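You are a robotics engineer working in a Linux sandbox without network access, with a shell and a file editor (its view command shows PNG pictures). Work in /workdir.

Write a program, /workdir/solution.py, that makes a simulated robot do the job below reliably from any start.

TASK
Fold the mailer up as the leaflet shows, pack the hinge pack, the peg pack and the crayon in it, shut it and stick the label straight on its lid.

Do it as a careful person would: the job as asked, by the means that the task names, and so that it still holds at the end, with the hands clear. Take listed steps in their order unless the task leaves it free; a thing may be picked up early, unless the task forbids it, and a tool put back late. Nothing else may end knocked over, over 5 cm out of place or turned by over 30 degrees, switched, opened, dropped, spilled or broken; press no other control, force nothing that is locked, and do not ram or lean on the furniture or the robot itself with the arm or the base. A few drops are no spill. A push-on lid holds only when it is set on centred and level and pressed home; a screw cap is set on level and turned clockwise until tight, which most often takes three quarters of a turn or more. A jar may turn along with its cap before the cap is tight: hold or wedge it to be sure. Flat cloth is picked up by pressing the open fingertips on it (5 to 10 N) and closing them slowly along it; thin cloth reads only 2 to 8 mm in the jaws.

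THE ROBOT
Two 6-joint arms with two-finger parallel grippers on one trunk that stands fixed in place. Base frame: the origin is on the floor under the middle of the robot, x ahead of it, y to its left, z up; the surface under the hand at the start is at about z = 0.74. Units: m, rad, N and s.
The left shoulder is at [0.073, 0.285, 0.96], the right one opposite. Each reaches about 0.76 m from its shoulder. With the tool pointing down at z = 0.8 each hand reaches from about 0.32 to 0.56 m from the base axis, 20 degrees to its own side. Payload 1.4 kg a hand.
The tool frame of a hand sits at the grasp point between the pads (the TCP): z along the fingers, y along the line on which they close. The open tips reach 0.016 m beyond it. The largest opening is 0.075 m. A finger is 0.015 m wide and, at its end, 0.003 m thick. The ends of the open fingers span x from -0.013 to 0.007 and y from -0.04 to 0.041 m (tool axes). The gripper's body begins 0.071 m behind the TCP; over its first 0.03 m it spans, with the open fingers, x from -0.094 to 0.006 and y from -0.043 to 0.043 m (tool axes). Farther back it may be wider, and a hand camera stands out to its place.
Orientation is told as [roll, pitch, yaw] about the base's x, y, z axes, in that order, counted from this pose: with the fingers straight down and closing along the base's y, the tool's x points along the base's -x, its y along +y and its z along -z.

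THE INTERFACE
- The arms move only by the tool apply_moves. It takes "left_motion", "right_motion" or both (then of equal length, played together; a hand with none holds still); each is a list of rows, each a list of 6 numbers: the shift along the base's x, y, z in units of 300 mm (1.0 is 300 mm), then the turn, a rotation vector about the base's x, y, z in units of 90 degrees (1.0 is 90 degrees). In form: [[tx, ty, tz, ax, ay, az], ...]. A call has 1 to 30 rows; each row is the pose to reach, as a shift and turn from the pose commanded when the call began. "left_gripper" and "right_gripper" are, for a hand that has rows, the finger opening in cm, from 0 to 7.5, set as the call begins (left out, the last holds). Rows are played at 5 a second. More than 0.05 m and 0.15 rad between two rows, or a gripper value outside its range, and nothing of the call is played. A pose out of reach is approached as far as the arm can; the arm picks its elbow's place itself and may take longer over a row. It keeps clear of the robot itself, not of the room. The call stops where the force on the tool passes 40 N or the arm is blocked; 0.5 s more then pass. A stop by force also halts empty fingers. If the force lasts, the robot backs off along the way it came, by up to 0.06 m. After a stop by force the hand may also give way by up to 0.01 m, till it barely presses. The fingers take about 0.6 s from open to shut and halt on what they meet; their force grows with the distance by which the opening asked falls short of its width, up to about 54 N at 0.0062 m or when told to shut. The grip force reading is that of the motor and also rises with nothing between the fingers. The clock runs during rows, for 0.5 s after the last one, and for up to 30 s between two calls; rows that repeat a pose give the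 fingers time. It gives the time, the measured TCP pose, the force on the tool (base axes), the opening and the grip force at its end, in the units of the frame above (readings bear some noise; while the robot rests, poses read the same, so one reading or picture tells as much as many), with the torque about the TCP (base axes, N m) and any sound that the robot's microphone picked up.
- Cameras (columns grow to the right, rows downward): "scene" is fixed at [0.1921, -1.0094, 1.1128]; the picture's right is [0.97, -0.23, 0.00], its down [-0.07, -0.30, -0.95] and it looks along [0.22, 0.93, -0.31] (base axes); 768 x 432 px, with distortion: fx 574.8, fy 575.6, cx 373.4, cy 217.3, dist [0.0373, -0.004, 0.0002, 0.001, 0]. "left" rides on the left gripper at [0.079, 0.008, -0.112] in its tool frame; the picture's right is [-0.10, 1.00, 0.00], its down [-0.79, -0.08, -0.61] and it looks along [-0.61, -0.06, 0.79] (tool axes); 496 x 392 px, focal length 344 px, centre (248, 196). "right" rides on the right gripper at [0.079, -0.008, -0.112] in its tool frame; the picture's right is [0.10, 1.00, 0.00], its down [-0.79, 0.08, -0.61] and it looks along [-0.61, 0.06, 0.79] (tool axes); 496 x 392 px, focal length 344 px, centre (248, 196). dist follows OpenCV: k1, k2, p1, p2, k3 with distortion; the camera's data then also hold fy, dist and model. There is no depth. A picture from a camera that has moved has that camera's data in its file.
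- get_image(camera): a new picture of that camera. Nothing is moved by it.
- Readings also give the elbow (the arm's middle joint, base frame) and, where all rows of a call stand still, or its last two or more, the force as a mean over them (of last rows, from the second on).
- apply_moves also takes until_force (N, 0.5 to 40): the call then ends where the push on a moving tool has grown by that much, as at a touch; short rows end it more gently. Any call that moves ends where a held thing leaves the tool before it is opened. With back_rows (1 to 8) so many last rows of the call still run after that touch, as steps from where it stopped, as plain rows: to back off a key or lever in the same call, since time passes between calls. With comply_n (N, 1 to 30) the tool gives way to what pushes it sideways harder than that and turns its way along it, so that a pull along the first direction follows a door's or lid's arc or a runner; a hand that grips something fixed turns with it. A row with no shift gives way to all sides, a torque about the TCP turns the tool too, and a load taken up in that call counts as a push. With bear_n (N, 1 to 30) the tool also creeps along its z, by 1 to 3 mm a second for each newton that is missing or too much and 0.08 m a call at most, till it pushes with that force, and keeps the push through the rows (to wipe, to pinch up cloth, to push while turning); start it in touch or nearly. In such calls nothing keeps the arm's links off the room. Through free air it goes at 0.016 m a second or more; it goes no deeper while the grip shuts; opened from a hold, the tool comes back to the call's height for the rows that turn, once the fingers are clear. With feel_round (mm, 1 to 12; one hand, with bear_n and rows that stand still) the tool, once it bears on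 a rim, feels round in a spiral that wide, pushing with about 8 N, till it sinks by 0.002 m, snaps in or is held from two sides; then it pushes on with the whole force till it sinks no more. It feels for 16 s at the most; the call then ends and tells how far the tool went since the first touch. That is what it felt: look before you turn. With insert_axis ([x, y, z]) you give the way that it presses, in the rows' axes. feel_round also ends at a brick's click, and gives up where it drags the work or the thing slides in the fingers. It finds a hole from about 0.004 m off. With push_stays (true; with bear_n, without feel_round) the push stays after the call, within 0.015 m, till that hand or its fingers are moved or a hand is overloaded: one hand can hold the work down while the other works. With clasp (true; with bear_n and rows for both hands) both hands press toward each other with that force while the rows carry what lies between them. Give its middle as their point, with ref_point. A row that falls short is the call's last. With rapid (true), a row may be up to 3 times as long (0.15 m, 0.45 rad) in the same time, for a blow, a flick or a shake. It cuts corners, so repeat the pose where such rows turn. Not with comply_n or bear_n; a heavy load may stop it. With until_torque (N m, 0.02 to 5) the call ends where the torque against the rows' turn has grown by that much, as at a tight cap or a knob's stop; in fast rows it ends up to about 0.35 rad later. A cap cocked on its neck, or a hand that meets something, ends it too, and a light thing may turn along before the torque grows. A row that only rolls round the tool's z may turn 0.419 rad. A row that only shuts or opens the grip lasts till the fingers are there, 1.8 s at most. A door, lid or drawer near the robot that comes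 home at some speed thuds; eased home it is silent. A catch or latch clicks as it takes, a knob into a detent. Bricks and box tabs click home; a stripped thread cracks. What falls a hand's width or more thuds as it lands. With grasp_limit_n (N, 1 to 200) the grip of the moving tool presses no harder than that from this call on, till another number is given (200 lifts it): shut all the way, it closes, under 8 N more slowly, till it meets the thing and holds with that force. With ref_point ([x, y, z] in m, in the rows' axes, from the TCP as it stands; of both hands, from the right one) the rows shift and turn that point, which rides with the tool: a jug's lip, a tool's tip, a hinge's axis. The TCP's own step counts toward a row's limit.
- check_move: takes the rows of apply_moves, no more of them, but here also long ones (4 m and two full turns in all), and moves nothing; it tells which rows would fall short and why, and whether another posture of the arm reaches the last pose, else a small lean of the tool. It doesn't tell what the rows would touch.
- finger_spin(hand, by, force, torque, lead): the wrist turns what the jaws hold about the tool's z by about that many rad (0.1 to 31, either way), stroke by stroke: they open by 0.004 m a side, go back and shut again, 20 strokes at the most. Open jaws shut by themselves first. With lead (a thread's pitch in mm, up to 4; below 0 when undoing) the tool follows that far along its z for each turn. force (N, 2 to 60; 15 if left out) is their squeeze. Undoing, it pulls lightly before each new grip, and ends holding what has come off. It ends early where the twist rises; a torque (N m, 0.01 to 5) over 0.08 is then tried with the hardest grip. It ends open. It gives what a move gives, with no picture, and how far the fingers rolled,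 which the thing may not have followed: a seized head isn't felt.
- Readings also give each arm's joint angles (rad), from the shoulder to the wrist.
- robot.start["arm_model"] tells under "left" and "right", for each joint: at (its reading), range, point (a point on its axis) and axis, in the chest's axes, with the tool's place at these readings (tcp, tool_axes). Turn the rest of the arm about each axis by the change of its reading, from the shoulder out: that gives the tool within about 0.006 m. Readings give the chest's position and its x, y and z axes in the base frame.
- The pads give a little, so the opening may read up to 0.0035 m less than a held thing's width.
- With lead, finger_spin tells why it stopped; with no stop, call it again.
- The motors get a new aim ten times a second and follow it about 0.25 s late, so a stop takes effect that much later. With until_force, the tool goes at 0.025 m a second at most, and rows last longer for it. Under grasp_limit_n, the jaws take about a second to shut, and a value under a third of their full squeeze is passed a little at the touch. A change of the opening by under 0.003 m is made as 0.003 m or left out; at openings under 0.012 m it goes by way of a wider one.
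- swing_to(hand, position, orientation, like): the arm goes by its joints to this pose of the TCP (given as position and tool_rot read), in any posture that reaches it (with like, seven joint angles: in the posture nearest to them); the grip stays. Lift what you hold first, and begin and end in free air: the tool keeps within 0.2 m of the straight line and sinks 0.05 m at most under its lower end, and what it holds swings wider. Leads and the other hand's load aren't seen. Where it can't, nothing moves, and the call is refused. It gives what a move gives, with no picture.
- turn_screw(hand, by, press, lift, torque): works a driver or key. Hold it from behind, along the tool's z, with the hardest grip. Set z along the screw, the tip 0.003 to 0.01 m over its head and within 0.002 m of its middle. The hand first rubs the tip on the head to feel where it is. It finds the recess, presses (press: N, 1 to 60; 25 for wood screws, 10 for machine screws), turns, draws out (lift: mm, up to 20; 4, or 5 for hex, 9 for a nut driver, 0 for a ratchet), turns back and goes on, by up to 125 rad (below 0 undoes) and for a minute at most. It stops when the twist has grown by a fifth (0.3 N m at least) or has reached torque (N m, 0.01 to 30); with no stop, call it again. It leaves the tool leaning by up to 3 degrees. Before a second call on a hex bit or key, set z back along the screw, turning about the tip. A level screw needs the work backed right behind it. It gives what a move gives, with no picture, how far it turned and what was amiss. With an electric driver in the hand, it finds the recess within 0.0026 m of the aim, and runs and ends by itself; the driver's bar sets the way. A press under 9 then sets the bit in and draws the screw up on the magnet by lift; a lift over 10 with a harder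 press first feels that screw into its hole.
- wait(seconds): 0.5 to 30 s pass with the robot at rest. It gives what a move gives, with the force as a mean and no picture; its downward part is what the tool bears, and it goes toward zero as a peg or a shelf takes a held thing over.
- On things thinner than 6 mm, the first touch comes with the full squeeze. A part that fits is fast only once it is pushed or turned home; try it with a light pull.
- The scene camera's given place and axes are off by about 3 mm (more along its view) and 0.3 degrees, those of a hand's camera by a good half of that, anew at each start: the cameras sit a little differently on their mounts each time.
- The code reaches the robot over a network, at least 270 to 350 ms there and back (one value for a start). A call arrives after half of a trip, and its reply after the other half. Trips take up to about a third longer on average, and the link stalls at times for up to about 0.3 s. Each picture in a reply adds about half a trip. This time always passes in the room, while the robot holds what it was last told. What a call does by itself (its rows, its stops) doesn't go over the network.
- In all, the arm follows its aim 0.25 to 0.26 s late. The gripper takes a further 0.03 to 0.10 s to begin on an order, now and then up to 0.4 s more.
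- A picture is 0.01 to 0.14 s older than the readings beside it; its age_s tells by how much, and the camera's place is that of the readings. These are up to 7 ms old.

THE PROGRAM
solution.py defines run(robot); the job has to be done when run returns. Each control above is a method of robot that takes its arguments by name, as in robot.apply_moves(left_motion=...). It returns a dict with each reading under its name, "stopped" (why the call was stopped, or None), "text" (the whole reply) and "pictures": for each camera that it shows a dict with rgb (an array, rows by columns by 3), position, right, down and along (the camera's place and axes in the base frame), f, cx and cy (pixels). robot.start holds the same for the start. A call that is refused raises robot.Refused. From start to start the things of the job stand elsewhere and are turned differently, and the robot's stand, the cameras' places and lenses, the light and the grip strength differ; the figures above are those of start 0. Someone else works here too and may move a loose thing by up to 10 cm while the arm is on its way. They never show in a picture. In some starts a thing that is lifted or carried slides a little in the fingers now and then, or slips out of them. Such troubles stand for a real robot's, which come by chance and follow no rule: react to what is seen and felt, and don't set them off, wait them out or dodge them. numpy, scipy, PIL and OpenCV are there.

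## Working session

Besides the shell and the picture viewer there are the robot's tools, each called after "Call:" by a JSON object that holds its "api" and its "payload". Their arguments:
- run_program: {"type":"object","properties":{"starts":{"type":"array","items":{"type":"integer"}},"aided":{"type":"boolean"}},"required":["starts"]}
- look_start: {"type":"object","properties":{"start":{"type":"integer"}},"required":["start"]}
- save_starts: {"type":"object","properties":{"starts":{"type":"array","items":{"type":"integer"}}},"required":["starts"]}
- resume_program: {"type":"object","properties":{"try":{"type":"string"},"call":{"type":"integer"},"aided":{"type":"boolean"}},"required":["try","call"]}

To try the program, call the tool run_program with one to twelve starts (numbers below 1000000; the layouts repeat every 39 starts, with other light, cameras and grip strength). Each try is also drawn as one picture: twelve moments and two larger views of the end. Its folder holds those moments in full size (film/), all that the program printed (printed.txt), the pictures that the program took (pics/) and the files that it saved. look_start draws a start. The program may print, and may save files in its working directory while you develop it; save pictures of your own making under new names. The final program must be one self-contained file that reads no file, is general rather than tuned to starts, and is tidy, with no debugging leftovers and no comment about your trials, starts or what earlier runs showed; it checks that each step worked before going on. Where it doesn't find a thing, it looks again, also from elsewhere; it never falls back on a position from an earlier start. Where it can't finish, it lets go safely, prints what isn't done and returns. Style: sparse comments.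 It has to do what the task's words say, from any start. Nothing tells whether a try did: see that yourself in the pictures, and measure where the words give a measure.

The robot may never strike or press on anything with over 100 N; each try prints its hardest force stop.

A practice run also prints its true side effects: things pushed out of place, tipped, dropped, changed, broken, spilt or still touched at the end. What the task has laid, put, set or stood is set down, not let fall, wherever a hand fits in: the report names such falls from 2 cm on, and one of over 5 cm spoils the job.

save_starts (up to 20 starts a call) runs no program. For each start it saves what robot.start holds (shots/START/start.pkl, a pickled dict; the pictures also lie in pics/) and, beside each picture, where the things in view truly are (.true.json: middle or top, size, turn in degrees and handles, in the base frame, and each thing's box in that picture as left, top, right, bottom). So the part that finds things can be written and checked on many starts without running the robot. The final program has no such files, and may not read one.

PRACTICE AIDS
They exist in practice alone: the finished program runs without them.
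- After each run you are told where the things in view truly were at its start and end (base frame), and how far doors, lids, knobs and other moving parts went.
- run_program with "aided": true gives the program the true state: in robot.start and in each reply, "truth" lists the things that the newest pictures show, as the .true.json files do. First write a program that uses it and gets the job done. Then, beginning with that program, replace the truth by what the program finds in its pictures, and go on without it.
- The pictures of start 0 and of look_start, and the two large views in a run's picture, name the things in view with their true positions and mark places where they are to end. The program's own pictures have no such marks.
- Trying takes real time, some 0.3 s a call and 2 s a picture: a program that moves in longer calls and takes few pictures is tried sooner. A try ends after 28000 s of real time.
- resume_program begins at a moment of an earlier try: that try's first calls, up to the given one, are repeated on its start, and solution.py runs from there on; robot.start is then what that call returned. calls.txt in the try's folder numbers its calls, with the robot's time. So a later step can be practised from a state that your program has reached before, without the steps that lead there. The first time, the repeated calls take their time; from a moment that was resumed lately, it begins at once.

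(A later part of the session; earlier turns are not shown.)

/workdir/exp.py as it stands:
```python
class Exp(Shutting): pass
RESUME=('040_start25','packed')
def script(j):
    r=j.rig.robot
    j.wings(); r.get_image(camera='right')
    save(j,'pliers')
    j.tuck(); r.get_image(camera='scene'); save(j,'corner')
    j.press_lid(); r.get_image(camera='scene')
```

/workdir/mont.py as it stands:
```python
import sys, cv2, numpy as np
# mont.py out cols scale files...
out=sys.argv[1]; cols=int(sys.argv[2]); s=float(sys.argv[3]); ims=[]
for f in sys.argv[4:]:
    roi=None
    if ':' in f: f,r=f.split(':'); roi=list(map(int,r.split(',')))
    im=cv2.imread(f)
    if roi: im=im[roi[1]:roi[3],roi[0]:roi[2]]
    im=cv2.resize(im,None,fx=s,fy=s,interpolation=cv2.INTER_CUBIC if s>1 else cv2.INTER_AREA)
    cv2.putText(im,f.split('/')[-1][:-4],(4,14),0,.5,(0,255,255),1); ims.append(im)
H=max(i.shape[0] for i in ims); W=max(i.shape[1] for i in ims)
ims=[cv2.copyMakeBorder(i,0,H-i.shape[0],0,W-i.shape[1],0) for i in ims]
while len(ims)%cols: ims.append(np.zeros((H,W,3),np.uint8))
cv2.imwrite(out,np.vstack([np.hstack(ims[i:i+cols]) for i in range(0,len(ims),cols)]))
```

Call:
{"api": "resume_program", "payload": {"try": "040_start25", "call": 202, "aided": true}}

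```text
start 25: the program ran to its end; ended at 531 s after 37 calls; force stops 0; side effects: sp box flap is still touched; picture: runs/044_start25/film.png
truly, at the start (base frame, m): mailer middle [0.401, -0.025, 0.741], turned -102.0 degrees; hinge pack middle [0.4, 0.317, 0.75], turned -66.0 degrees; mailer inside top [0.405, -0.026, 0.743], turned -102.0 degrees; peg pack middle [0.509, 0.283, 0.749], turned 38.0 degrees; crayon middle [0.332, -0.349, 0.749], turned -53.0 degrees; label middle [0.552, -0.335, 0.815], turned -100.0 degrees; mailer right wall top middle [0.368, -0.182, 0.741], turned to 0.0 degrees (shut 90.0, open 0.0); mailer right inner wall middle [0.361, -0.213, 0.741], turned to 0.0 degrees (shut 90.0, open 0.0); mailer left front ear middle [0.346, 0.108, 0.741], turned to -0.0 degrees (shut 90.0, open 0.0); mailer right outer wall middle [0.375, -0.15, 0.741], turned to -0.0 degrees (shut 90.0, open 0.0); mailer right back ear middle [0.456, -0.158, 0.741], turned to 0.0 degrees (shut 90.0, open 0.0); mailer right front ear middle [0.297, -0.124, 0.741], turned to -0.0 degrees (shut 90.0, open 0.0); mailer left outer wall middle [0.428, 0.099, 0.741], turned to -0.0 degrees (shut 90.0, open 0.0); mailer left wall top middle [0.435, 0.131, 0.741], turned to 0.0 degrees (shut 90.0, open 0.0); mailer front wall middle [0.32, -0.008, 0.741], turned to 0.0 degrees (shut 90.0, open 0.0); mailer left inner wall middle [0.441, 0.162, 0.741], turned to 0.0 degrees (shut 90.0, open 0.0)
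truly, at the end (base frame, m): mailer middle [0.4, 0.012, 0.741], turned -91.0 degrees; hinge pack middle [0.398, 0.051, 0.753], turned -2.0 degrees; mailer inside top [0.404, 0.012, 0.743], turned -91.0 degrees; peg pack middle [0.393, -0.007, 0.752], turned 2.0 degrees; crayon middle [0.399, -0.043, 0.752], turned 3.0 degrees; label middle [0.552, -0.335, 0.815], turned -100.0 degrees; mailer tuck flap middle [0.337, 0.014, 0.833], turned to 58.0 degrees (shut 90.0, open 0.0); mailer lid middle [0.406, 0.012, 0.823], turned to 62.3 degrees (shut 90.0, open 0.0); mailer front wall middle [0.347, 0.014, 0.77], turned to 90.8 degrees (shut 90.0, open 0.0); mailer left wall top middle [0.402, 0.108, 0.799], turned to 93.5 degrees (shut 90.0, open 0.0); mailer right lid wing middle [0.394, -0.07, 0.805], turned to 102.9 degrees (shut 90.0, open 0.0); mailer left lid wing middle [0.398, 0.095, 0.805], turned to 103.3 degrees (shut 90.0, open 0.0); mailer right wall top middle [0.398, -0.083, 0.799], turned to 91.9 degrees (shut 90.0, open 0.0); mailer left outer wall middle [0.402, 0.111, 0.771], turned to 89.5 degrees (shut 90.0, open 0.0); mailer left inner wall middle [0.402, 0.104, 0.771], turned to 85.8 degrees (shut 90.0, open 0.0); mailer right outer wall middle [0.398, -0.086, 0.771], turned to 89.5 degrees (shut 90.0, open 0.0)
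truly, parts that move: mailer right wall top turns from 90 (shut) to 0 (open) degrees: 0 at the start, 0 to 92 on the way, 91.9 at the end; mailer right inner wall turns from 90 (shut) to 0 (open) degrees: 0 at the start, 0 to 87.4 on the way, 87.4 at the end; mailer left front ear turns from 90 (shut) to 0 (open) degrees: -0 at the start, -0 to 89.5 on the way, 89.5 at the end; mailer right outer wall turns from 90 (shut) to 0 (open) degrees: -0 at the start, -0 to 89.5 on the way, 89.5 at the end; mailer right back ear turns from 90 (shut) to 0 (open) degrees: 0 at the start, 0 to 0 on the way, 0 at the end; mailer right front ear turns from 90 (shut) to 0 (open) degrees: -0 at the start, -0 to -0 on the way, -0 at the end; mailer left outer wall turns from 90 (shut) to 0 (open) degrees: -0 at the start, -0 to 89.5 on the way, 89.5 at the end; mailer left wall top turns from 90 (shut) to 0 (open) degrees: 0 at the start, 0 to 93.6 on the way, 93.5 at the end
```

```bash
cd /workdir && ./lg 044 4; python3 mont.py v/a.png 2 1 runs/044_start25/pics/*scene.png
```

```text
/workdir/runs/044_start25
206 behind t469 L(-64,54,108) d(6,5,19) F(2,-1,3) g2 R(121,97,115) d(-1,-1,6) F(-0,0,1) g50  M394,13,-99 F?=89 B=90
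207 sweep t473 L(-60,54,109) d(-8,18,17) F(-3,1,3) g2 R(66,62,119) d(4,-7,-2) F(1,-1,-0) g50  M395,11,-99 F?=89 B=90 L=2 wR=154
208 close t475 L(-61,55,109) d(0,9,16) F(-1,1,3) g2 R(63,51,116) d(1,-2,1) F(1,1,1) g26  M396,11,-99 F?=89 B?=90 wR=155
209 close t476 L(-62,55,109) d(6,4,17) F(0,0,1) g2 R(65,50,115) d(-1,-3,5) F(2,-1,3) g6  M395,11,-100 F?=89 B?=90 L=2 wR=172
210 off t478 L(-164,54,110) d(1,-1,0) F(1,-4,0) g50  M396,12,-100 F?=89 B=90 L=3 wR=172
211 behind t480 L(-123,97,106) d(-1,-2,-4) F(-2,4,0) g50 R(65,51,114) d(-10,5,26) F(-0,-1,4) g6  M397,12,-100 F?=89 B=90 L=3 wR=172
212 sweep t484 L(-64,57,114) d(-4,-7,-4) F(-1,-3,-1) g50 R(63,48,115) d(2,22,21) F(4,1,4) g6  M398,12,-100 F?=89 wL=136 B?=90 L=3 wR=172
213 close t485 L(-63,49,109) d(-2,-2,-4) F(-2,2,0) g26 R(63,50,114) d(-5,10,21) F(3,-0,7) g6  M399,13,-101 F?=89 wL=141 B?=90 L=3 wR=172
214 close t487 L(-66,53,109) d(0,-0,-0) F(0,-2,0) g6 R(64,50,114) d(-10,3,24) F(1,-1,5) g6  M396,13,-100 F?=89 wL=172 B?=90 L=3 wR=172
215 leave t489 L(-66,54,108) d(9,4,19) F(1,-1,3) g5 R(148,51,110) d(-2,-1,1) F(0,-0,0) g34  M397,11,-98 F?=89 wL=172 B=91 L=2 wR=103
216 img right M397,11,-98 F?=89 wL=172 B=91 L=2 wR=103
== pliers at call 216, real 81s
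217 lean t492 L(-67,25,92) d(7,18,25) F(1,2,4) g5  M397,11,-97t1 F?=89 wL=172 B=91 L=35 wR=103
218 behind t495 L(-67,25,93) d(3,3,7) F(1,-0,2) g5 R(41,9,195) d(-1,1,6) F(-2,2,1) g50  M397,13,-97 F=89 wL=172 B=91 L=36 wR=103
219 sweep t497 L(-70,26,95) d(8,-19,-17) F(1,-3,-1) g5 R(44,-16,174) d(-10,27,18) F(-0,4,4) g50  M397,14,-97 F=89 wL=172 B=91 L=34 wR=103 T=18
220 sweep t499 L(-69,26,95) d(-1,-12,-23) F(1,-2,-0) g5 R(44,-23,161) d(-13,20,19) F(-0,3,5) g50  M397,15,-97t1 F=89 wL=172 B=91 L=34 wR=103 T=38
221 sweep t500 L(-67,24,96) d(-9,-2,-24) F(-0,-2,-0) g5 R(46,-23,144) d(-12,7,19) F(1,-0,4) g50  M397,14,-97t1 F=89 wL=172 B=91 L=33 wR=103 T=60
222 sweep t502 L(-65,22,98) d(-16,12,-20) F(-2,2,-1) g5 R(48,-15,127) d(-8,-12,11) F(0,-3,4) g50  M398,12,-96t2 F=89 wL=172 B=91 L=33 wR=103 T=87
223 sweep t503 L(-61,19,100) d(-17,23,-10) F(-1,7,-0) g5 R(53,-1,117) d(1,-26,-0) F(2,-5,1) g50  M398,8,-93t3 F?=89 wL=172 B=91 L=31 wR=103 T=110
224 sweep t505 L(-60,18,99) d(-19,33,-1) F(-1,5,-0) g5 R(54,7,115) d(6,-39,-8) F(1,-6,1) g50  M401,7,-91t3 F?=89 wL=172 B=91 L=31 wR=103 T=116
225 close t506 L(-65,21,96) d(6,-1,10) F(-1,-0,2) g5 R(51,2,122) d(9,6,2) F(1,2,1) g30 LEFT M399,11,-90t1 F?=89 wL=172 B=91 L=35 wR=103 T=116
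226  t508 L(-66,21,95) d(5,-1,9) F(-1,1,0) g5 R(50,2,121) d(8,6,1) F(2,1,2) g29  M399,11,-90t1 F?=89 wL=172 B=91 L=35 wR=103 T=115
227 leave t510 L(-147,22,97) d(3,-2,-2) F(0,-2,0) g34 R(50,-4,117) d(-10,10,13) F(-0,1,3) g30  M399,11,-91 F=90 wL=103 B?=91 L=39 wR=103 T=109
228 lower t514 R(43,-22,84) d(-8,14,24) F(1,-1,7) g30  M402,13,-91 F=90 wL=103 B?=91 L=60 wR=103 T=104
229 img scene M402,13,-91 F=90 wL=103 B?=91 L=60 wR=103 T=104
== corner at call 229, real 142s
230 open t516 R(47,-39,69) d(-5,8,7) F(0,-0,1) g44  M402,13,-91 F=90 wL=103 B?=91 L=73 wR=103 T=66
231 open t517 R(46,-47,66) d(-8,12,11) F(0,0,1) g58  M401,13,-91 F=90 wL=103 B?=91 L=75 wR=103 T=66
232 press t519 R(48,-51,56) d(-10,13,11) F(-0,0,1) g58  M400,12,-91 F=90 wL=103 B?=91 L=82 wR=103 T=65
233 press t520 R(48,-52,52) d(-13,15,17) F(1,0,4) g58  M400,12,-91 F=90 wL=103 B?=91 L=85 wR=103 T=57
234 press t522 R(48,-53,50) d(-26,26,29) F(2,-1,11) g58  M400,12,-91 F=91 wL=103 B?=91 L=86 wR=103 T=50
235 press t524 R(50,-52,48) d(-45,44,43) F(2,-2,16) g58  M400,12,-91 F=91 wL=103 B?=91 L=87 wR=103 T=43
236 ease t527 R(45,-50,52) d(3,1,-1) F(1,-1,1) g58  M400,12,-91 F=91 wL=103 B?=91 L=85 wR=103 T=52
237 ease t528 R(43,-48,61) d(1,2,-0) F(1,0,1) g58  M400,12,-91 F=91 wL=103 B?=91 L=79 wR=103 T=52
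238 ease t530 R(43,-40,89) d(1,-1,-3) F(-0,-0,0) g58  M400,12,-91 F=91 wL=103 B?=91 L=62 wR=103 T=58
239 img scene M400,12,-91 F=91 wL=103 B?=91 L=62 wR=103 T=58
```

```bash
cd /workdir; ls; wc -l src/*.py dev.py exp.py
```

```text
__pycache__
crop.py
dev.py
devlib.py
dr
dry.py
exp.py
fitk.py
kin.py
lag.py
lg
load.py
mont.py
pics
rect.py
res.txt
runs
search.py
shots
show.py
solution.py
src
start0
v
  185 src/a_base.py
   52 src/b_model.py
  264 src/d_fold.py
   99 src/e_shut.py
  163 dev.py
    8 exp.py
  771 total
```

```bash
cd /workdir; cat src/a_base.py src/b_model.py
```

```text
"""Folds a roll-end mailer, packs it, shuts it and labels it. Lengths are in mm, angles in degrees."""
import re

import cv2
import numpy as np
from scipy import ndimage
from scipy.spatial.transform import Rotation

HANDS = ('left', 'right')
HAND = {-1: 'left', 1: 'right'}
EX, EY, EZ = np.eye(3)
TOOL_DOWN = np.diag([-1., 1., -1.])
JOINTS = [0, 1, 3, 4, 5, 6]
JOINT_STIFFNESS = np.array([68., 72., 80., 14., 15., 9.]) * 1e3
MAX_BEND = .215
TIP = np.array([2., 0., 16.])


class Trouble(Exception):
    """A step could not be done."""


def vec(*a):
    return np.array(a, float)


def unit(v):
    v = np.asarray(v, float)
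    return v / np.linalg.norm(v)


def sin(a):
    return np.sin(np.radians(a))


def cos(a):
    return np.cos(np.radians(a))


def wrap(a, period=360):
    return (a + period / 2) % period - period / 2


def expm(v):
    return cv2.Rodrigues(np.asarray(v, float))[0]


def logm(R):
    return Rotation.from_matrix(R).as_rotvec()


def turn(axis, degrees):
    return expm(unit(axis) * np.radians(degrees))


def tool_axes(lean, camera):
    """Tool axes for a hand that rises from its tips along `lean`, with its camera toward `camera`."""
    z = -unit(lean)
    x = unit(camera - np.dot(camera, z) * z)
    return np.column_stack([x, np.cross(z, x), z])


class Arm:
    """Kinematics, compliance and latest readings of one arm."""

    def __init__(self, model, chest):
        self.zero = np.array(model['at'])[JOINTS]
        self.limits = np.array(model['range'])[JOINTS]
        self.points = np.array(model['point'])[JOINTS] * 1e3 + chest
        self.axes = np.array([unit(model['axis'][j]) for j in JOINTS])
        self.tcp = np.array(model['tcp']) * 1e3 + chest
        self.tool = Rotation.from_matrix(np.array(model['tool_axes']).T).as_matrix()
        self.q = self.zero.copy()

    def forward(self, q):
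        R, t, points, axes = np.eye(3), np.zeros(3), [], []
        for point, axis, angle in zip(self.points, self.axes, q - self.zero):
            points.append(R @ point + t)
            axes.append(R @ axis)
            Q = expm(axis * angle)
            t = t + R @ (point - Q @ point)
            R = R @ Q
        p = R @ self.tcp + t
        return p, R @ self.tool, np.vstack([np.cross(axes, p - np.array(points)).T, np.array(axes).T])

    def inverse(self, p, R):
        """Joint angles for a pose, and how far (rad) they stay inside their limits; below 0 if out of reach."""
        q = vec(np.arctan2(p[1] - self.points[0, 1], p[0] - self.points[0, 0]), .4, 1.5, 1., 1.57, 0.)
        scale = vec(1, 1, 1, 200, 200, 200)
        for _ in range(40):
            p1, R1, J = self.forward(q)
            error = np.r_[p - p1, logm(R @ R1.T)] * scale
            if error @ error < .01:
                return q, min((q - self.limits[:, 0]).min(), (self.limits[:, 1] - q).min())
            J = J * scale[:, None]
            step = J.T @ np.linalg.solve(J @ J.T + 10 * np.eye(6), error)
            q = q + step * min(1, .4 / abs(step).max())
        return q, -1.

    def slack(self, *poses):
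        """Least room (degrees) left to the joints at these poses, with a little reach to spare."""
        spare = [(p + 12 * unit(p - self.points[1]), R) for p, R in poses]
        return np.degrees(min(self.inverse(p, R)[1] for p, R in spare))

    def loaded(self, p, R, force, point):
        """The command under which the soft arm rests at (p, R) while it pushes with `force` at `point`."""
        q, _ = self.inverse(p, R)
        p0, R0, J = self.forward(q)
        bend = J.T @ np.r_[force, np.cross(point - p, force)] / JOINT_STIFFNESS
        p1, R1, _ = self.forward(q + bend * min(1, MAX_BEND / max(abs(bend).max(), 1e-9)))
        return p + p1 - p0, R1 @ R0.T @ R

    @property
    def tip(self):
        return self.p + self.R @ TIP


class Rig:
    """Absolute moves on top of the robot's relative rows."""

    def __init__(self, robot):
        self.robot = robot
        chest = np.array(robot.start['chest position']) * 1e3
        self.arm = {h: Arm(robot.start['arm_model'][h], chest) for h in HANDS}
        self.read(robot.start)
        for arm in self.arm.values():
            arm.aim = (arm.p, arm.R)

    def read(self, reply):
        self.reply = reply
        for h, arm in self.arm.items():
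            arm.p = np.array(reply[h + '_position']) * 1e3
            arm.R = Rotation.from_euler('xyz', reply[h + '_tool_rot']).as_matrix() @ TOOL_DOWN
            arm.q = np.array(reply[h + '_joint angles'])[JOINTS]
            arm.force = np.array(reply[h + '_force'])
            arm.torque = np.array(reply[h + '_wrist_torque']) * 1e3
            arm.width = reply[h + '_gripper_width'] * 1e3

    def move(self, paths, step=40., spin=8., rest=0, grip=None, retries=2, **options):
        """Plays one list of poses per hand, in step with each other. Returns False if the move fell short."""
        paths = {h: p if isinstance(p, list) else [p] for h, p in paths.items()}
        for h, opening in (grip or {}).items():
            paths.setdefault(h, [self.arm[h].aim])
            options[h + '_gripper'] = float(opening) / 10
        rows = {h: [self.arm[h].aim] for h in paths}
        for i in range(max(map(len, paths.values()))):
            legs = {}
            for h, path in paths.items():
                (p0, R0), (p1, R1) = rows[h][-1], path[min(i, len(path) - 1)]
                legs[h] = (p0, R0, p1 - p0, logm(R1 @ R0.T))
            n = int(max(max(np.linalg.norm(d) / step, np.degrees(np.linalg.norm(w)) / spin)
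                        for _, _, d, w in legs.values()) - 1e-3) + 1
            for h, (p0, R0, d, w) in legs.items():
                rows[h] += [(p0 + d * k / n, expm(w * k / n) @ R0) for k in range(1, n + 1)]
        rows = {h: r[1:] + r[-1:] * rest for h, r in rows.items()}
        self.heard = ''
        for first in range(0, len(next(iter(rows.values()))), 30):
            call = dict(options)
            for h in rows:
                p0, R0 = self.arm[h].aim
                part = rows[h][first:first + 30]
                call[h + '_motion'] = [np.r_[(p - p0) / 300, logm(R @ R0.T) / (np.pi / 2)].tolist() for p, R in part]
                self.arm[h].aim = part[-1]
            self.read(self.robot.apply_moves(**call))
            self.heard += self.reply.get('heard', '')
            if self.reply['stopped']:
                row = re.search(r'row (\d+)', self.reply['stopped'])
                done = first + (int(row[1]) - 1 if row else 0)
                rest_of = {h: rows[h][done:] if h in rows else [arm.aim] for h, arm in self.arm.items()}
                for arm in self.arm.values():
                    arm.aim = (arm.p, arm.R)
                if not retries:
                    return False
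                heard = self.heard
                arrived = self.move(rest_of, step, spin, retries=retries - 1, **options)
                self.heard += heard
                return arrived
            if any('out of reach' in key for key in self.reply):
                for h in rows:
                    self.arm[h].aim = (self.arm[h].p, self.arm[h].R)
                return False
        return True

    def wait(self, seconds):
        self.read(self.robot.wait(seconds=seconds))


# The blank lies in the box frame: origin on the table under the middle of the base, x to the right, y toward the lid.
CARD = 3.
BASE_X, BASE_Y = 98.3, 54.1
WALL = 57.4
EAR_X, EAR = 94.9, 49.1
TOP_X, INNER_X, EDGE_X = 156.4, 163.1, 219.5
LID_X, LID_Y, TUCK_Y, END_Y = 87., 112.1, 216.8, 268.


def make_panels():
    """name -> (parent, point on the crease, axis about which it folds up, outline)"""
    def box(x0, x1, y0, y1):
        return [(x0, y0), (x1, y0), (x1, y1), (x0, y1)]

    def both(half):
        return half + [(-x, y) for x, y in half[::-1]]

    panels = {
        'base': (None, (0, 0), EX, box(-BASE_X, BASE_X, -BASE_Y, BASE_Y)),
        'front': ('base', (0, -BASE_Y), -EX, box(-EAR_X, EAR_X, -BASE_Y - WALL, -BASE_Y)),
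        'back': ('base', (0, BASE_Y), EX, box(-EAR_X, EAR_X, BASE_Y, LID_Y)),
        'lid': ('back', (0, LID_Y), EX, box(-LID_X, LID_X, LID_Y, TUCK_Y)),
        'tuck': ('lid', (0, TUCK_Y), EX, both([(82, TUCK_Y), (82, 248), (76, 262), (62, END_Y)])),
    }
    for s in (-1, 1):
        def side(parent, x, outline):
            return parent, (s * x, 0), -s * EY, [(s * u, v) for u, v in outline]
        ear = [(EAR_X, 57), (144, 60), (144, 94), (120, 108), (EAR_X, 110)]
        panels['outer', s] = side('base', BASE_X, box(BASE_X, TOP_X, -55.5, 55.5))
        panels['top', s] = side(('outer', s), TOP_X, box(TOP_X, INNER_X, -52, 52))
        panels['inner', s] = side(('top', s), INNER_X, [(INNER_X, -52), (EDGE_X, -49), (EDGE_X, 49), (INNER_X, 52)])
        panels['front ear', s] = side('front', EAR_X, [(x, -y) for x, y in ear])
        panels['back ear', s] = side('back', EAR_X, ear)
        panels['wing', s] = side('lid', LID_X, [(LID_X, 114), (110, 122), (125, 140), (135.5, 160), (135.5, 192),
                                                (LID_X, 208)])
    return panels


PANELS = make_panels()


def fold(angles):
    """name -> (R, t): what carries each panel from the flat blank to its folded place."""
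    placed = {None: (np.eye(3), np.zeros(3))}
    for name, (parent, (x, y), axis, _) in PANELS.items():
        R, t = placed[parent]
        Q, pivot = turn(axis, angles.get(name, 0.)), vec(x, y, CARD / 2)
        placed[name] = (R @ Q, t + R @ (pivot - Q @ pivot))
    del placed[None]
    return placed
```

```bash
cd /workdir; cat src/d_fold.py
```

```text
class Stance:
    """One hand's attitude at the box. x counts outward on that hand's own side."""

    def __init__(self, job, side, lean, camera, jaw=(0, 0, 0)):
        self.hand = HAND[side]
        self.arm = job.rig.arm[self.hand]
        self.axes, self.origin = job.R * vec(side, 1, 1), job.t
        self.R = tool_axes(self.axes @ lean, self.axes @ camera)
        across = self.R[:, 1] * np.sign(self.R[:, 1] @ self.axes @ jaw)
        self.reach = TIP + self.R.T @ across * np.linalg.norm(jaw)

    def __call__(self, x, y, z, force=None, offset=(0, 0, 0)):
        """The pose with the fingertip at (x, y, z), pushing with `force` at `offset` from there."""
        tip = self.origin + self.axes @ vec(x, y, z)
        p = tip - self.R @ self.reach
        if force is None:
            return p, self.R
        return self.arm.loaded(p, self.R, self.axes @ force, tip + self.axes @ offset)

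    def where(self):
        return self.axes.T @ (self.arm.p + self.arm.R @ self.reach - self.origin)


class Folding:
    def __init__(self, robot):
        self.rig = Rig(robot)
        self.R, self.t = np.eye(3), np.zeros(3)
        self.angles = {}

    def stance(self, side, lean, camera=-EY, jaw=(0, 0, 0)):
        return Stance(self, side, vec(*lean), vec(*camera), vec(*jaw))

    def go(self, tag='', grip=None, **paths):
        options = {k: paths.pop(k) for k in list(paths) if k not in HANDS}
        self.rig.robot.tag = tag
        return self.rig.move(paths, grip=grip, **options)

    def run(self, stance, path, tag='', grip=None, **options):
        self.rig.robot.tag = tag
        return self.rig.move({stance.hand: path}, grip=None if grip is None else {stance.hand: grip}, **options)

    def park(self, side):
        S = self.stance(side, (.15, -.1, 1))
        x, y, z = S.where()
        return {S.hand: [S(max(x, 150), y, max(z, 110)), S(215, -20, 130)]}

    def easiest(self, side, choices, poses):
        """The first choice whose poses the arm reaches with ease, else the one that it reaches best."""
        return max(choices, key=lambda c: min(self.rig.arm[HAND[side]].slack(*poses(c)), 10))

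    def drag(self, spots, centre, yaw):
        """Slides the card with a fingertip of each hand on it."""
        R0, t0, R1, t1 = self.R, self.t, turn(EZ, yaw), vec(*centre, self.t[2])
        spin = np.degrees(logm(R1 @ R0.T)[2])
        n = int(max(abs(spin) / 6, np.linalg.norm(t1 - t0) / 15)) + 1
        tracks, stances = {}, {}
        for side, spot in spots.items():
            tracks[side] = [t0 + (t1 - t0) * k / n + turn(EZ, spin * k / n) @ R0 @ spot for k in range(n + 1)]
        self.R, self.t = turn(EZ, -90), t0 * EZ
        for side in spots:
            tracks[side] = [self.R.T @ (p - self.t) * vec(side, 1, 1) for p in tracks[side]]
            pitch = self.easiest(side, (0, -.2, -.4, -.6, -.9), lambda c: [
                self.stance(side, (.3, c, 1))(*p, -5 * EZ) for p in tracks[side]])
            stances[side] = self.stance(side, (.3, pitch, 1))

        def both(path, tag, **options):
            self.go(tag, **{S.hand: path(S, tracks[side]) for side, S in stances.items()}, **options)

        both(lambda S, track: [S(*track[0] + 60 * EZ)], 'over', grip={'left': 0, 'right': 0})
        both(lambda S, track: [S(*track[0] + 12 * EZ), S(*track[0] + CARD * EZ, -6 * EZ)], 'press', step=20)
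        start = {S: S.where() for S in stances.values()}
        both(lambda S, track: [S(*p + CARD * EZ, -6 * EZ) for p in track], 'drag', rest=1)
        lag = {S: (tracks[side][-1] - tracks[side][0] - S.where() + start[S]) * vec(1, 1, 0) for side, S in stances.items()}
        both(lambda S, track: [S(*track[-1] + CARD * EZ + lag[S], -6 * EZ)], 'drag', step=10, rest=1)
        both(lambda S, track: self.lift_off(S, 60), 'off', step=20)
        self.R, self.t = R1, t1

    def thumb(self, side, crease, out, length, camera, angle, slants):
        """Starts a flat flap: one tip holds the card down behind the crease, the other pad presses on the flap's
        edge, and the hand rolls over the first."""
        opening = min(75, length + 20)
        seat = crease - out * (opening - length) / 2 + CARD * EZ

        def rolled(slant, a, width=opening):
            up = unit(EZ + slant * np.cross(out, EZ))
            return self.stance(side, up * cos(a) - out * sin(a), camera, -out * width / 2)

        slant = self.easiest(side, slants, lambda c: [rolled(c, a)(*seat, -28 * EZ) for a in (0, angle)] +
                             [rolled(c, angle)(*seat + 20 * EZ)])
        self.rig.robot.log('   slant', slant)

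        def at(*a):
            return rolled(slant, *a)

        level, stride, S = -1., 2.5, at(-1)
        self.run(S, [S(*seat + 70 * EZ)], 'over', grip=opening, grasp_limit_n=200)
        self.run(S, [S(*seat + 10 * EZ), S(*seat)], 'land', step=20)
        way = 0
        for _ in range(8):
            S = at(level)
            self.run(S, S(*seat, -28 * EZ, 20 * out), 'level', step=10, rest=1)
            centre = S.arm.torque @ np.cross(S.axes @ out, EZ) / -S.arm.force[2]
            self.rig.robot.log('   level', level, centre)
            if 2 < centre < 30 or hasattr(self, 'dry'):
                break
            if way * (16 - centre) < 0:
                stride /= 2
            way = np.clip((16 - centre) / 14, -stride, stride)
            level += way
        self.run(S, S.arm.aim, 'squeeze', grip=length + .5, grasp_limit_n=11)
        width = S.arm.width
        path = [at(level + a, width)(*seat, -30 * EZ) for a in np.linspace(4, angle, 8)]
        self.run(S, path, 'roll', spin=3, rest=4)
        caught = S.arm.width > length + .8
        S = at(level + angle, width)
        self.run(S, [S(*seat + EZ), S(*seat + 15 * EZ), at(0)(*seat + 45 * EZ + 10 * out)], 'off', grip=opening,
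                 grasp_limit_n=200, step=20)
        return caught

    def hold_base(self, side, x=36, y=22, camera=-EY, force=28, lean=.55):
        S = self.stance(side, (lean, 0, 1), camera)
        self.run(S, S(x, y, 80), 'over', grip=0)
        self.run(S, [S(x, y, 12), S(x, y, 2), S(x, y, CARD, -force * EZ)], 'hold', step=20)
        return S

    def lift_off(self, S, rise=80):
        x, y, z = S.where()
        return [S(x, y, z + 3), S(x, y, z + rise)]

    def flip(self, side, crease, out, length, camera, lean, opening, angle, moment, slant=0., dwell=0):
        """Gets a pad under the edge of a started flap and pushes the flap over to `angle`."""
        def at(a):
            return self.stance(side, unit(EZ + slant * np.cross(out, EZ)) * cos(a) + out * sin(a), camera,
                               out * opening / 2)

        def point(u, z):
            return crease + u * out + z * EZ

        S = at(lean)
        self.run(S, S(*point(length + 10, 50)), 'over', grip=opening)
        self.run(S, [S(*point(length + 10, 12)), S(*point(length + 10, -5))], 'land', step=20, rest=1)
        floor = S.where()[2]
        force = moment / length
        path = [S(*point(length + 8, floor + 2)), S(*point(length - 4, floor + 2), -out * (force + 2))]
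        for a in (25, 40, 55):
            path.append(S(*point(length * cos(a) - 3, floor + length * sin(a) - 11),
                          -out * (force + 1.5) + EZ * force * cos(a) / 2))
        r = length - 10
        for a in np.linspace(75, angle, 6):
            normal = EZ * cos(a) - out * sin(a)
            S = at(np.interp(a, (75, 130), (lean, 12)))
            path.append(S(*point(r * cos(a), floor + 1.5 + r * sin(a)) - 1.5 * normal, normal * moment / r))
        self.run(S, path, 'fold', step=9, rest=4)
        if dwell:
            self.rig.wait(dwell)
        self.run(S, [S(*point(-15, length)), S(*point(12, length + 18))], 'off', step=20)

    def front_ear(self, side):
        """Takes a standing ear between the pads and turns it in about its crease."""
        up = vec(0, -sin(8), cos(8))

        def at(a, height=27, roll=None):
            S = self.stance(side, up, -(turn(up, a if roll is None else roll) @ EX))
            return S(*vec(EAR_X, -BASE_Y, 1.5) + turn(up, a) @ EX * 30 + height * up)

        first = self.easiest(side, (5, 12, 20, 28), lambda c: [at(0, 27, c), at(0, 90, c)])
        S = self.stance(side, up)
        self.run(S, at(0, 90, first), 'over', grip=44)
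        self.run(S, at(0, 27, first), 'down', step=25)
        self.run(S, at(first), 'pinch', grip=0, grasp_limit_n=20, step=5)
        self.run(S, [at(a) for a in np.linspace(first, 152, 18)[1:]], 'turn', rest=10)
        self.run(S, [at(a) for a in np.linspace(152, 100, 8)[1:]], 'back')
        self.run(S, [at(92), at(92), at(88, 90)], 'off', grip=24, grasp_limit_n=200, step=20)

    def raise_back(self):
        """The left hand swings the back wall up by its ear, stroke by stroke, and keeps hold of it."""
        def at(a, pitch, force=None, rise=0):
            S = self.stance(-1, (0, -sin(pitch), cos(pitch)))
            return S(EAR_X + 1, BASE_Y + 26 * cos(a) - 23 * sin(a), 26 * sin(a) + 23 * cos(a) + rise, force)

        S, wall = self.stance(-1, (0, 0, 1)), 0.
        while True:
            first = self.easiest(-1, range(int(max(-16, wall - 46)), 30, 3),
                                 lambda c: [at(wall, c), at(wall, c, rise=42)])
            self.rig.robot.log('   first', first, wall)
            top = min(wall + 51 - first, 89.5)
            self.run(S, at(wall, first, rise=42), 'over', grip=32, grasp_limit_n=200)
            self.run(S, at(wall, first), 'down', step=20)
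            self.run(S, at(wall, first), 'pinch', grip=0)
            path = [at(a, first + a - wall, vec(0, -2, -4 * sin(a))) for a in np.linspace(wall, top, 8)[1:]]
            self.run(S, path, 'raise', step=9, rest=2 if top > 85 else 14)
            if top > 85:
                break
            rest = .55 * (top - 11.5)
            self.run(S, [at(a, first + a - wall) for a in np.linspace(top, rest + 4, 4)[1:]], 'ease', step=9)
            self.run(S, [S.arm.aim] * 2 + [at(rest, first + rest - wall, rise=42)], 'off', grip=32)
            wall = rest
        self.anchor = at(top, first + top - wall)
        self.run(S, S.arm.loaded(*self.anchor, -10 * EZ, self.anchor[0]), 'press', step=9, rest=2)

    def tilted(self, side, degrees, force):
        """The holding hand's pose that tips the box up about its edge on that hand's side."""
        (p, R), Q = self.anchor, turn(self.R @ EY, side * degrees)
        pivot = self.t + self.R @ vec(side * BASE_X, 0, 0)
        p = pivot + Q @ (p - pivot)
        return self.rig.arm[HAND[side]].loaded(p, Q @ R, force, p if degrees else (p + self.t) / 2)

    def roll(self, side):
        def at(lean, opening=0):
            return self.stance(side, (np.tan(np.radians(lean)), -.55, 1), jaw=(-opening / 2 - 1e-3, 0, 0))

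        y, other = -12, HAND[-side]
        S = at(35)
        self.go('over', grip={S.hand: 0}, **{S.hand: [S(240, y, 70), S(240, y, 12)], other: self.tilted(-side, 9, -11 * EZ)}, step=25)
        self.run(S, [S(200, y, 9, (-3, 0, 0))], 'under', step=10, rest=1)
        path = [S(x, y, z, (-3.5, 0, 1)) for x, z in ((196, 22), (184, 46))]
        self.go('lower', **{S.hand: path, other: self.tilted(-side, 0, -11 * EZ)}, step=8)
        self.run(S, [at(lean)(x, y, z, f) for lean, x, z, f in (
            (32, 160, 74, (-3, 0, 0)), (28, 133, 92, (-2.5, 0, -.5)), (24, 103, 98, (-3, 0, -1)),
            (20, 82, 98, (-4, 0, -2)))], 'up', step=9)
        def on_flap(a, reach, opening, lean, moment=190):
            along, normal = vec(-sin(a), 0, cos(a)), vec(-cos(a), 0, -sin(a))
            hinge = vec(BASE_X, y, 59.6) + 6.7 * vec(-sin(min(a, 90)), 0, cos(min(a, 90)))
            return at(lean, opening)(*hinge + reach * along - 1.5 * normal, normal * moment / (reach + 5) + along)

        self.run(S, on_flap(45, 22, 46, 15, 140), 'open', grip=46, step=6)
        self.run(S, [on_flap(a, 20, 46, 10) for a in (70, 90, 105)], 'over', step=7)
        self.run(S, [at(4, 42)(66, y, 42, (0, 0, -5)), at(0, 42)(62, y, 20, (0, 0, -3))], 'down', grip=42, step=6, rest=1)
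        for opening, z in ((30, 22), (21, 25), (13, 27)):
            self.run(S, at(-3, opening)(101 - opening, y, z), 'close', grip=opening, step=2)
        pull = self.tilted(-side, 0, -11 * EZ - 5 * side * self.R @ EX)
        self.run(S, at(-3, 13)(89, y, 17), 'deep', step=6)
        self.go('flush', grip={S.hand: 0}, **{S.hand: at(-3, 10)(90, y, 17, (8, 0, -2)), other: pull}, step=10)
        self.run(S, [at(-3, 17)(90, y, z, (8, 0, -7)) for z in (17, 8)], 'slide', grip=17, step=6, rest=1)
        self.go('ease', **{S.hand: at(0, 17)(89, y, 14), other: self.tilted(-side, 0, -11 * EZ)}, step=14)
        S = at(0)
        self.run(S, [S(95, y, 14), S(95, y, 78)], 'off', grip=17, step=20)

    def seat(self, side):
        """Presses the rolled wall down until both its tabs have clicked into their slots."""
        S, y, clicks = self.stance(side, (0, -.45, 1)), -8, 0
        self.run(S, S(93, y, 74), 'shut', grip=0, rest=2)
        self.run(S, S(93, y, 60), 'land', step=7, rest=1)
        for force in (10, 17):
            self.run(S, S(93, y, 61, -force * EZ), 'seat', step=9, rest=2)
            clicks += self.rig.heard.count('click')
        self.run(S, self.lift_off(S, 20), 'off', step=15)
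        return clicks

    def hold_wall(self, side, y=-10):
        S = self.stance(side, (0, -.55, 1))
        self.run(S, S(95, y, 80), 'over', grip=28, grasp_limit_n=200)
        self.run(S, S(95, y, 28), 'down', step=20, rest=1)
        self.run(S, S.arm.aim, 'pinch', grip=0, grasp_limit_n=25)
        self.anchor = S(95, y, 28)
        return S

    def let_go(self, side):
        arm = self.rig.arm[HAND[side]]
        p, R = self.anchor
        self.go('unload', **{HAND[side]: self.anchor}, step=15)
        self.go('off', grip={HAND[side]: 26}, grasp_limit_n=200, **{HAND[side]: [self.anchor] * 3 + [(p - 65 * R[:, 2], R)]})
```

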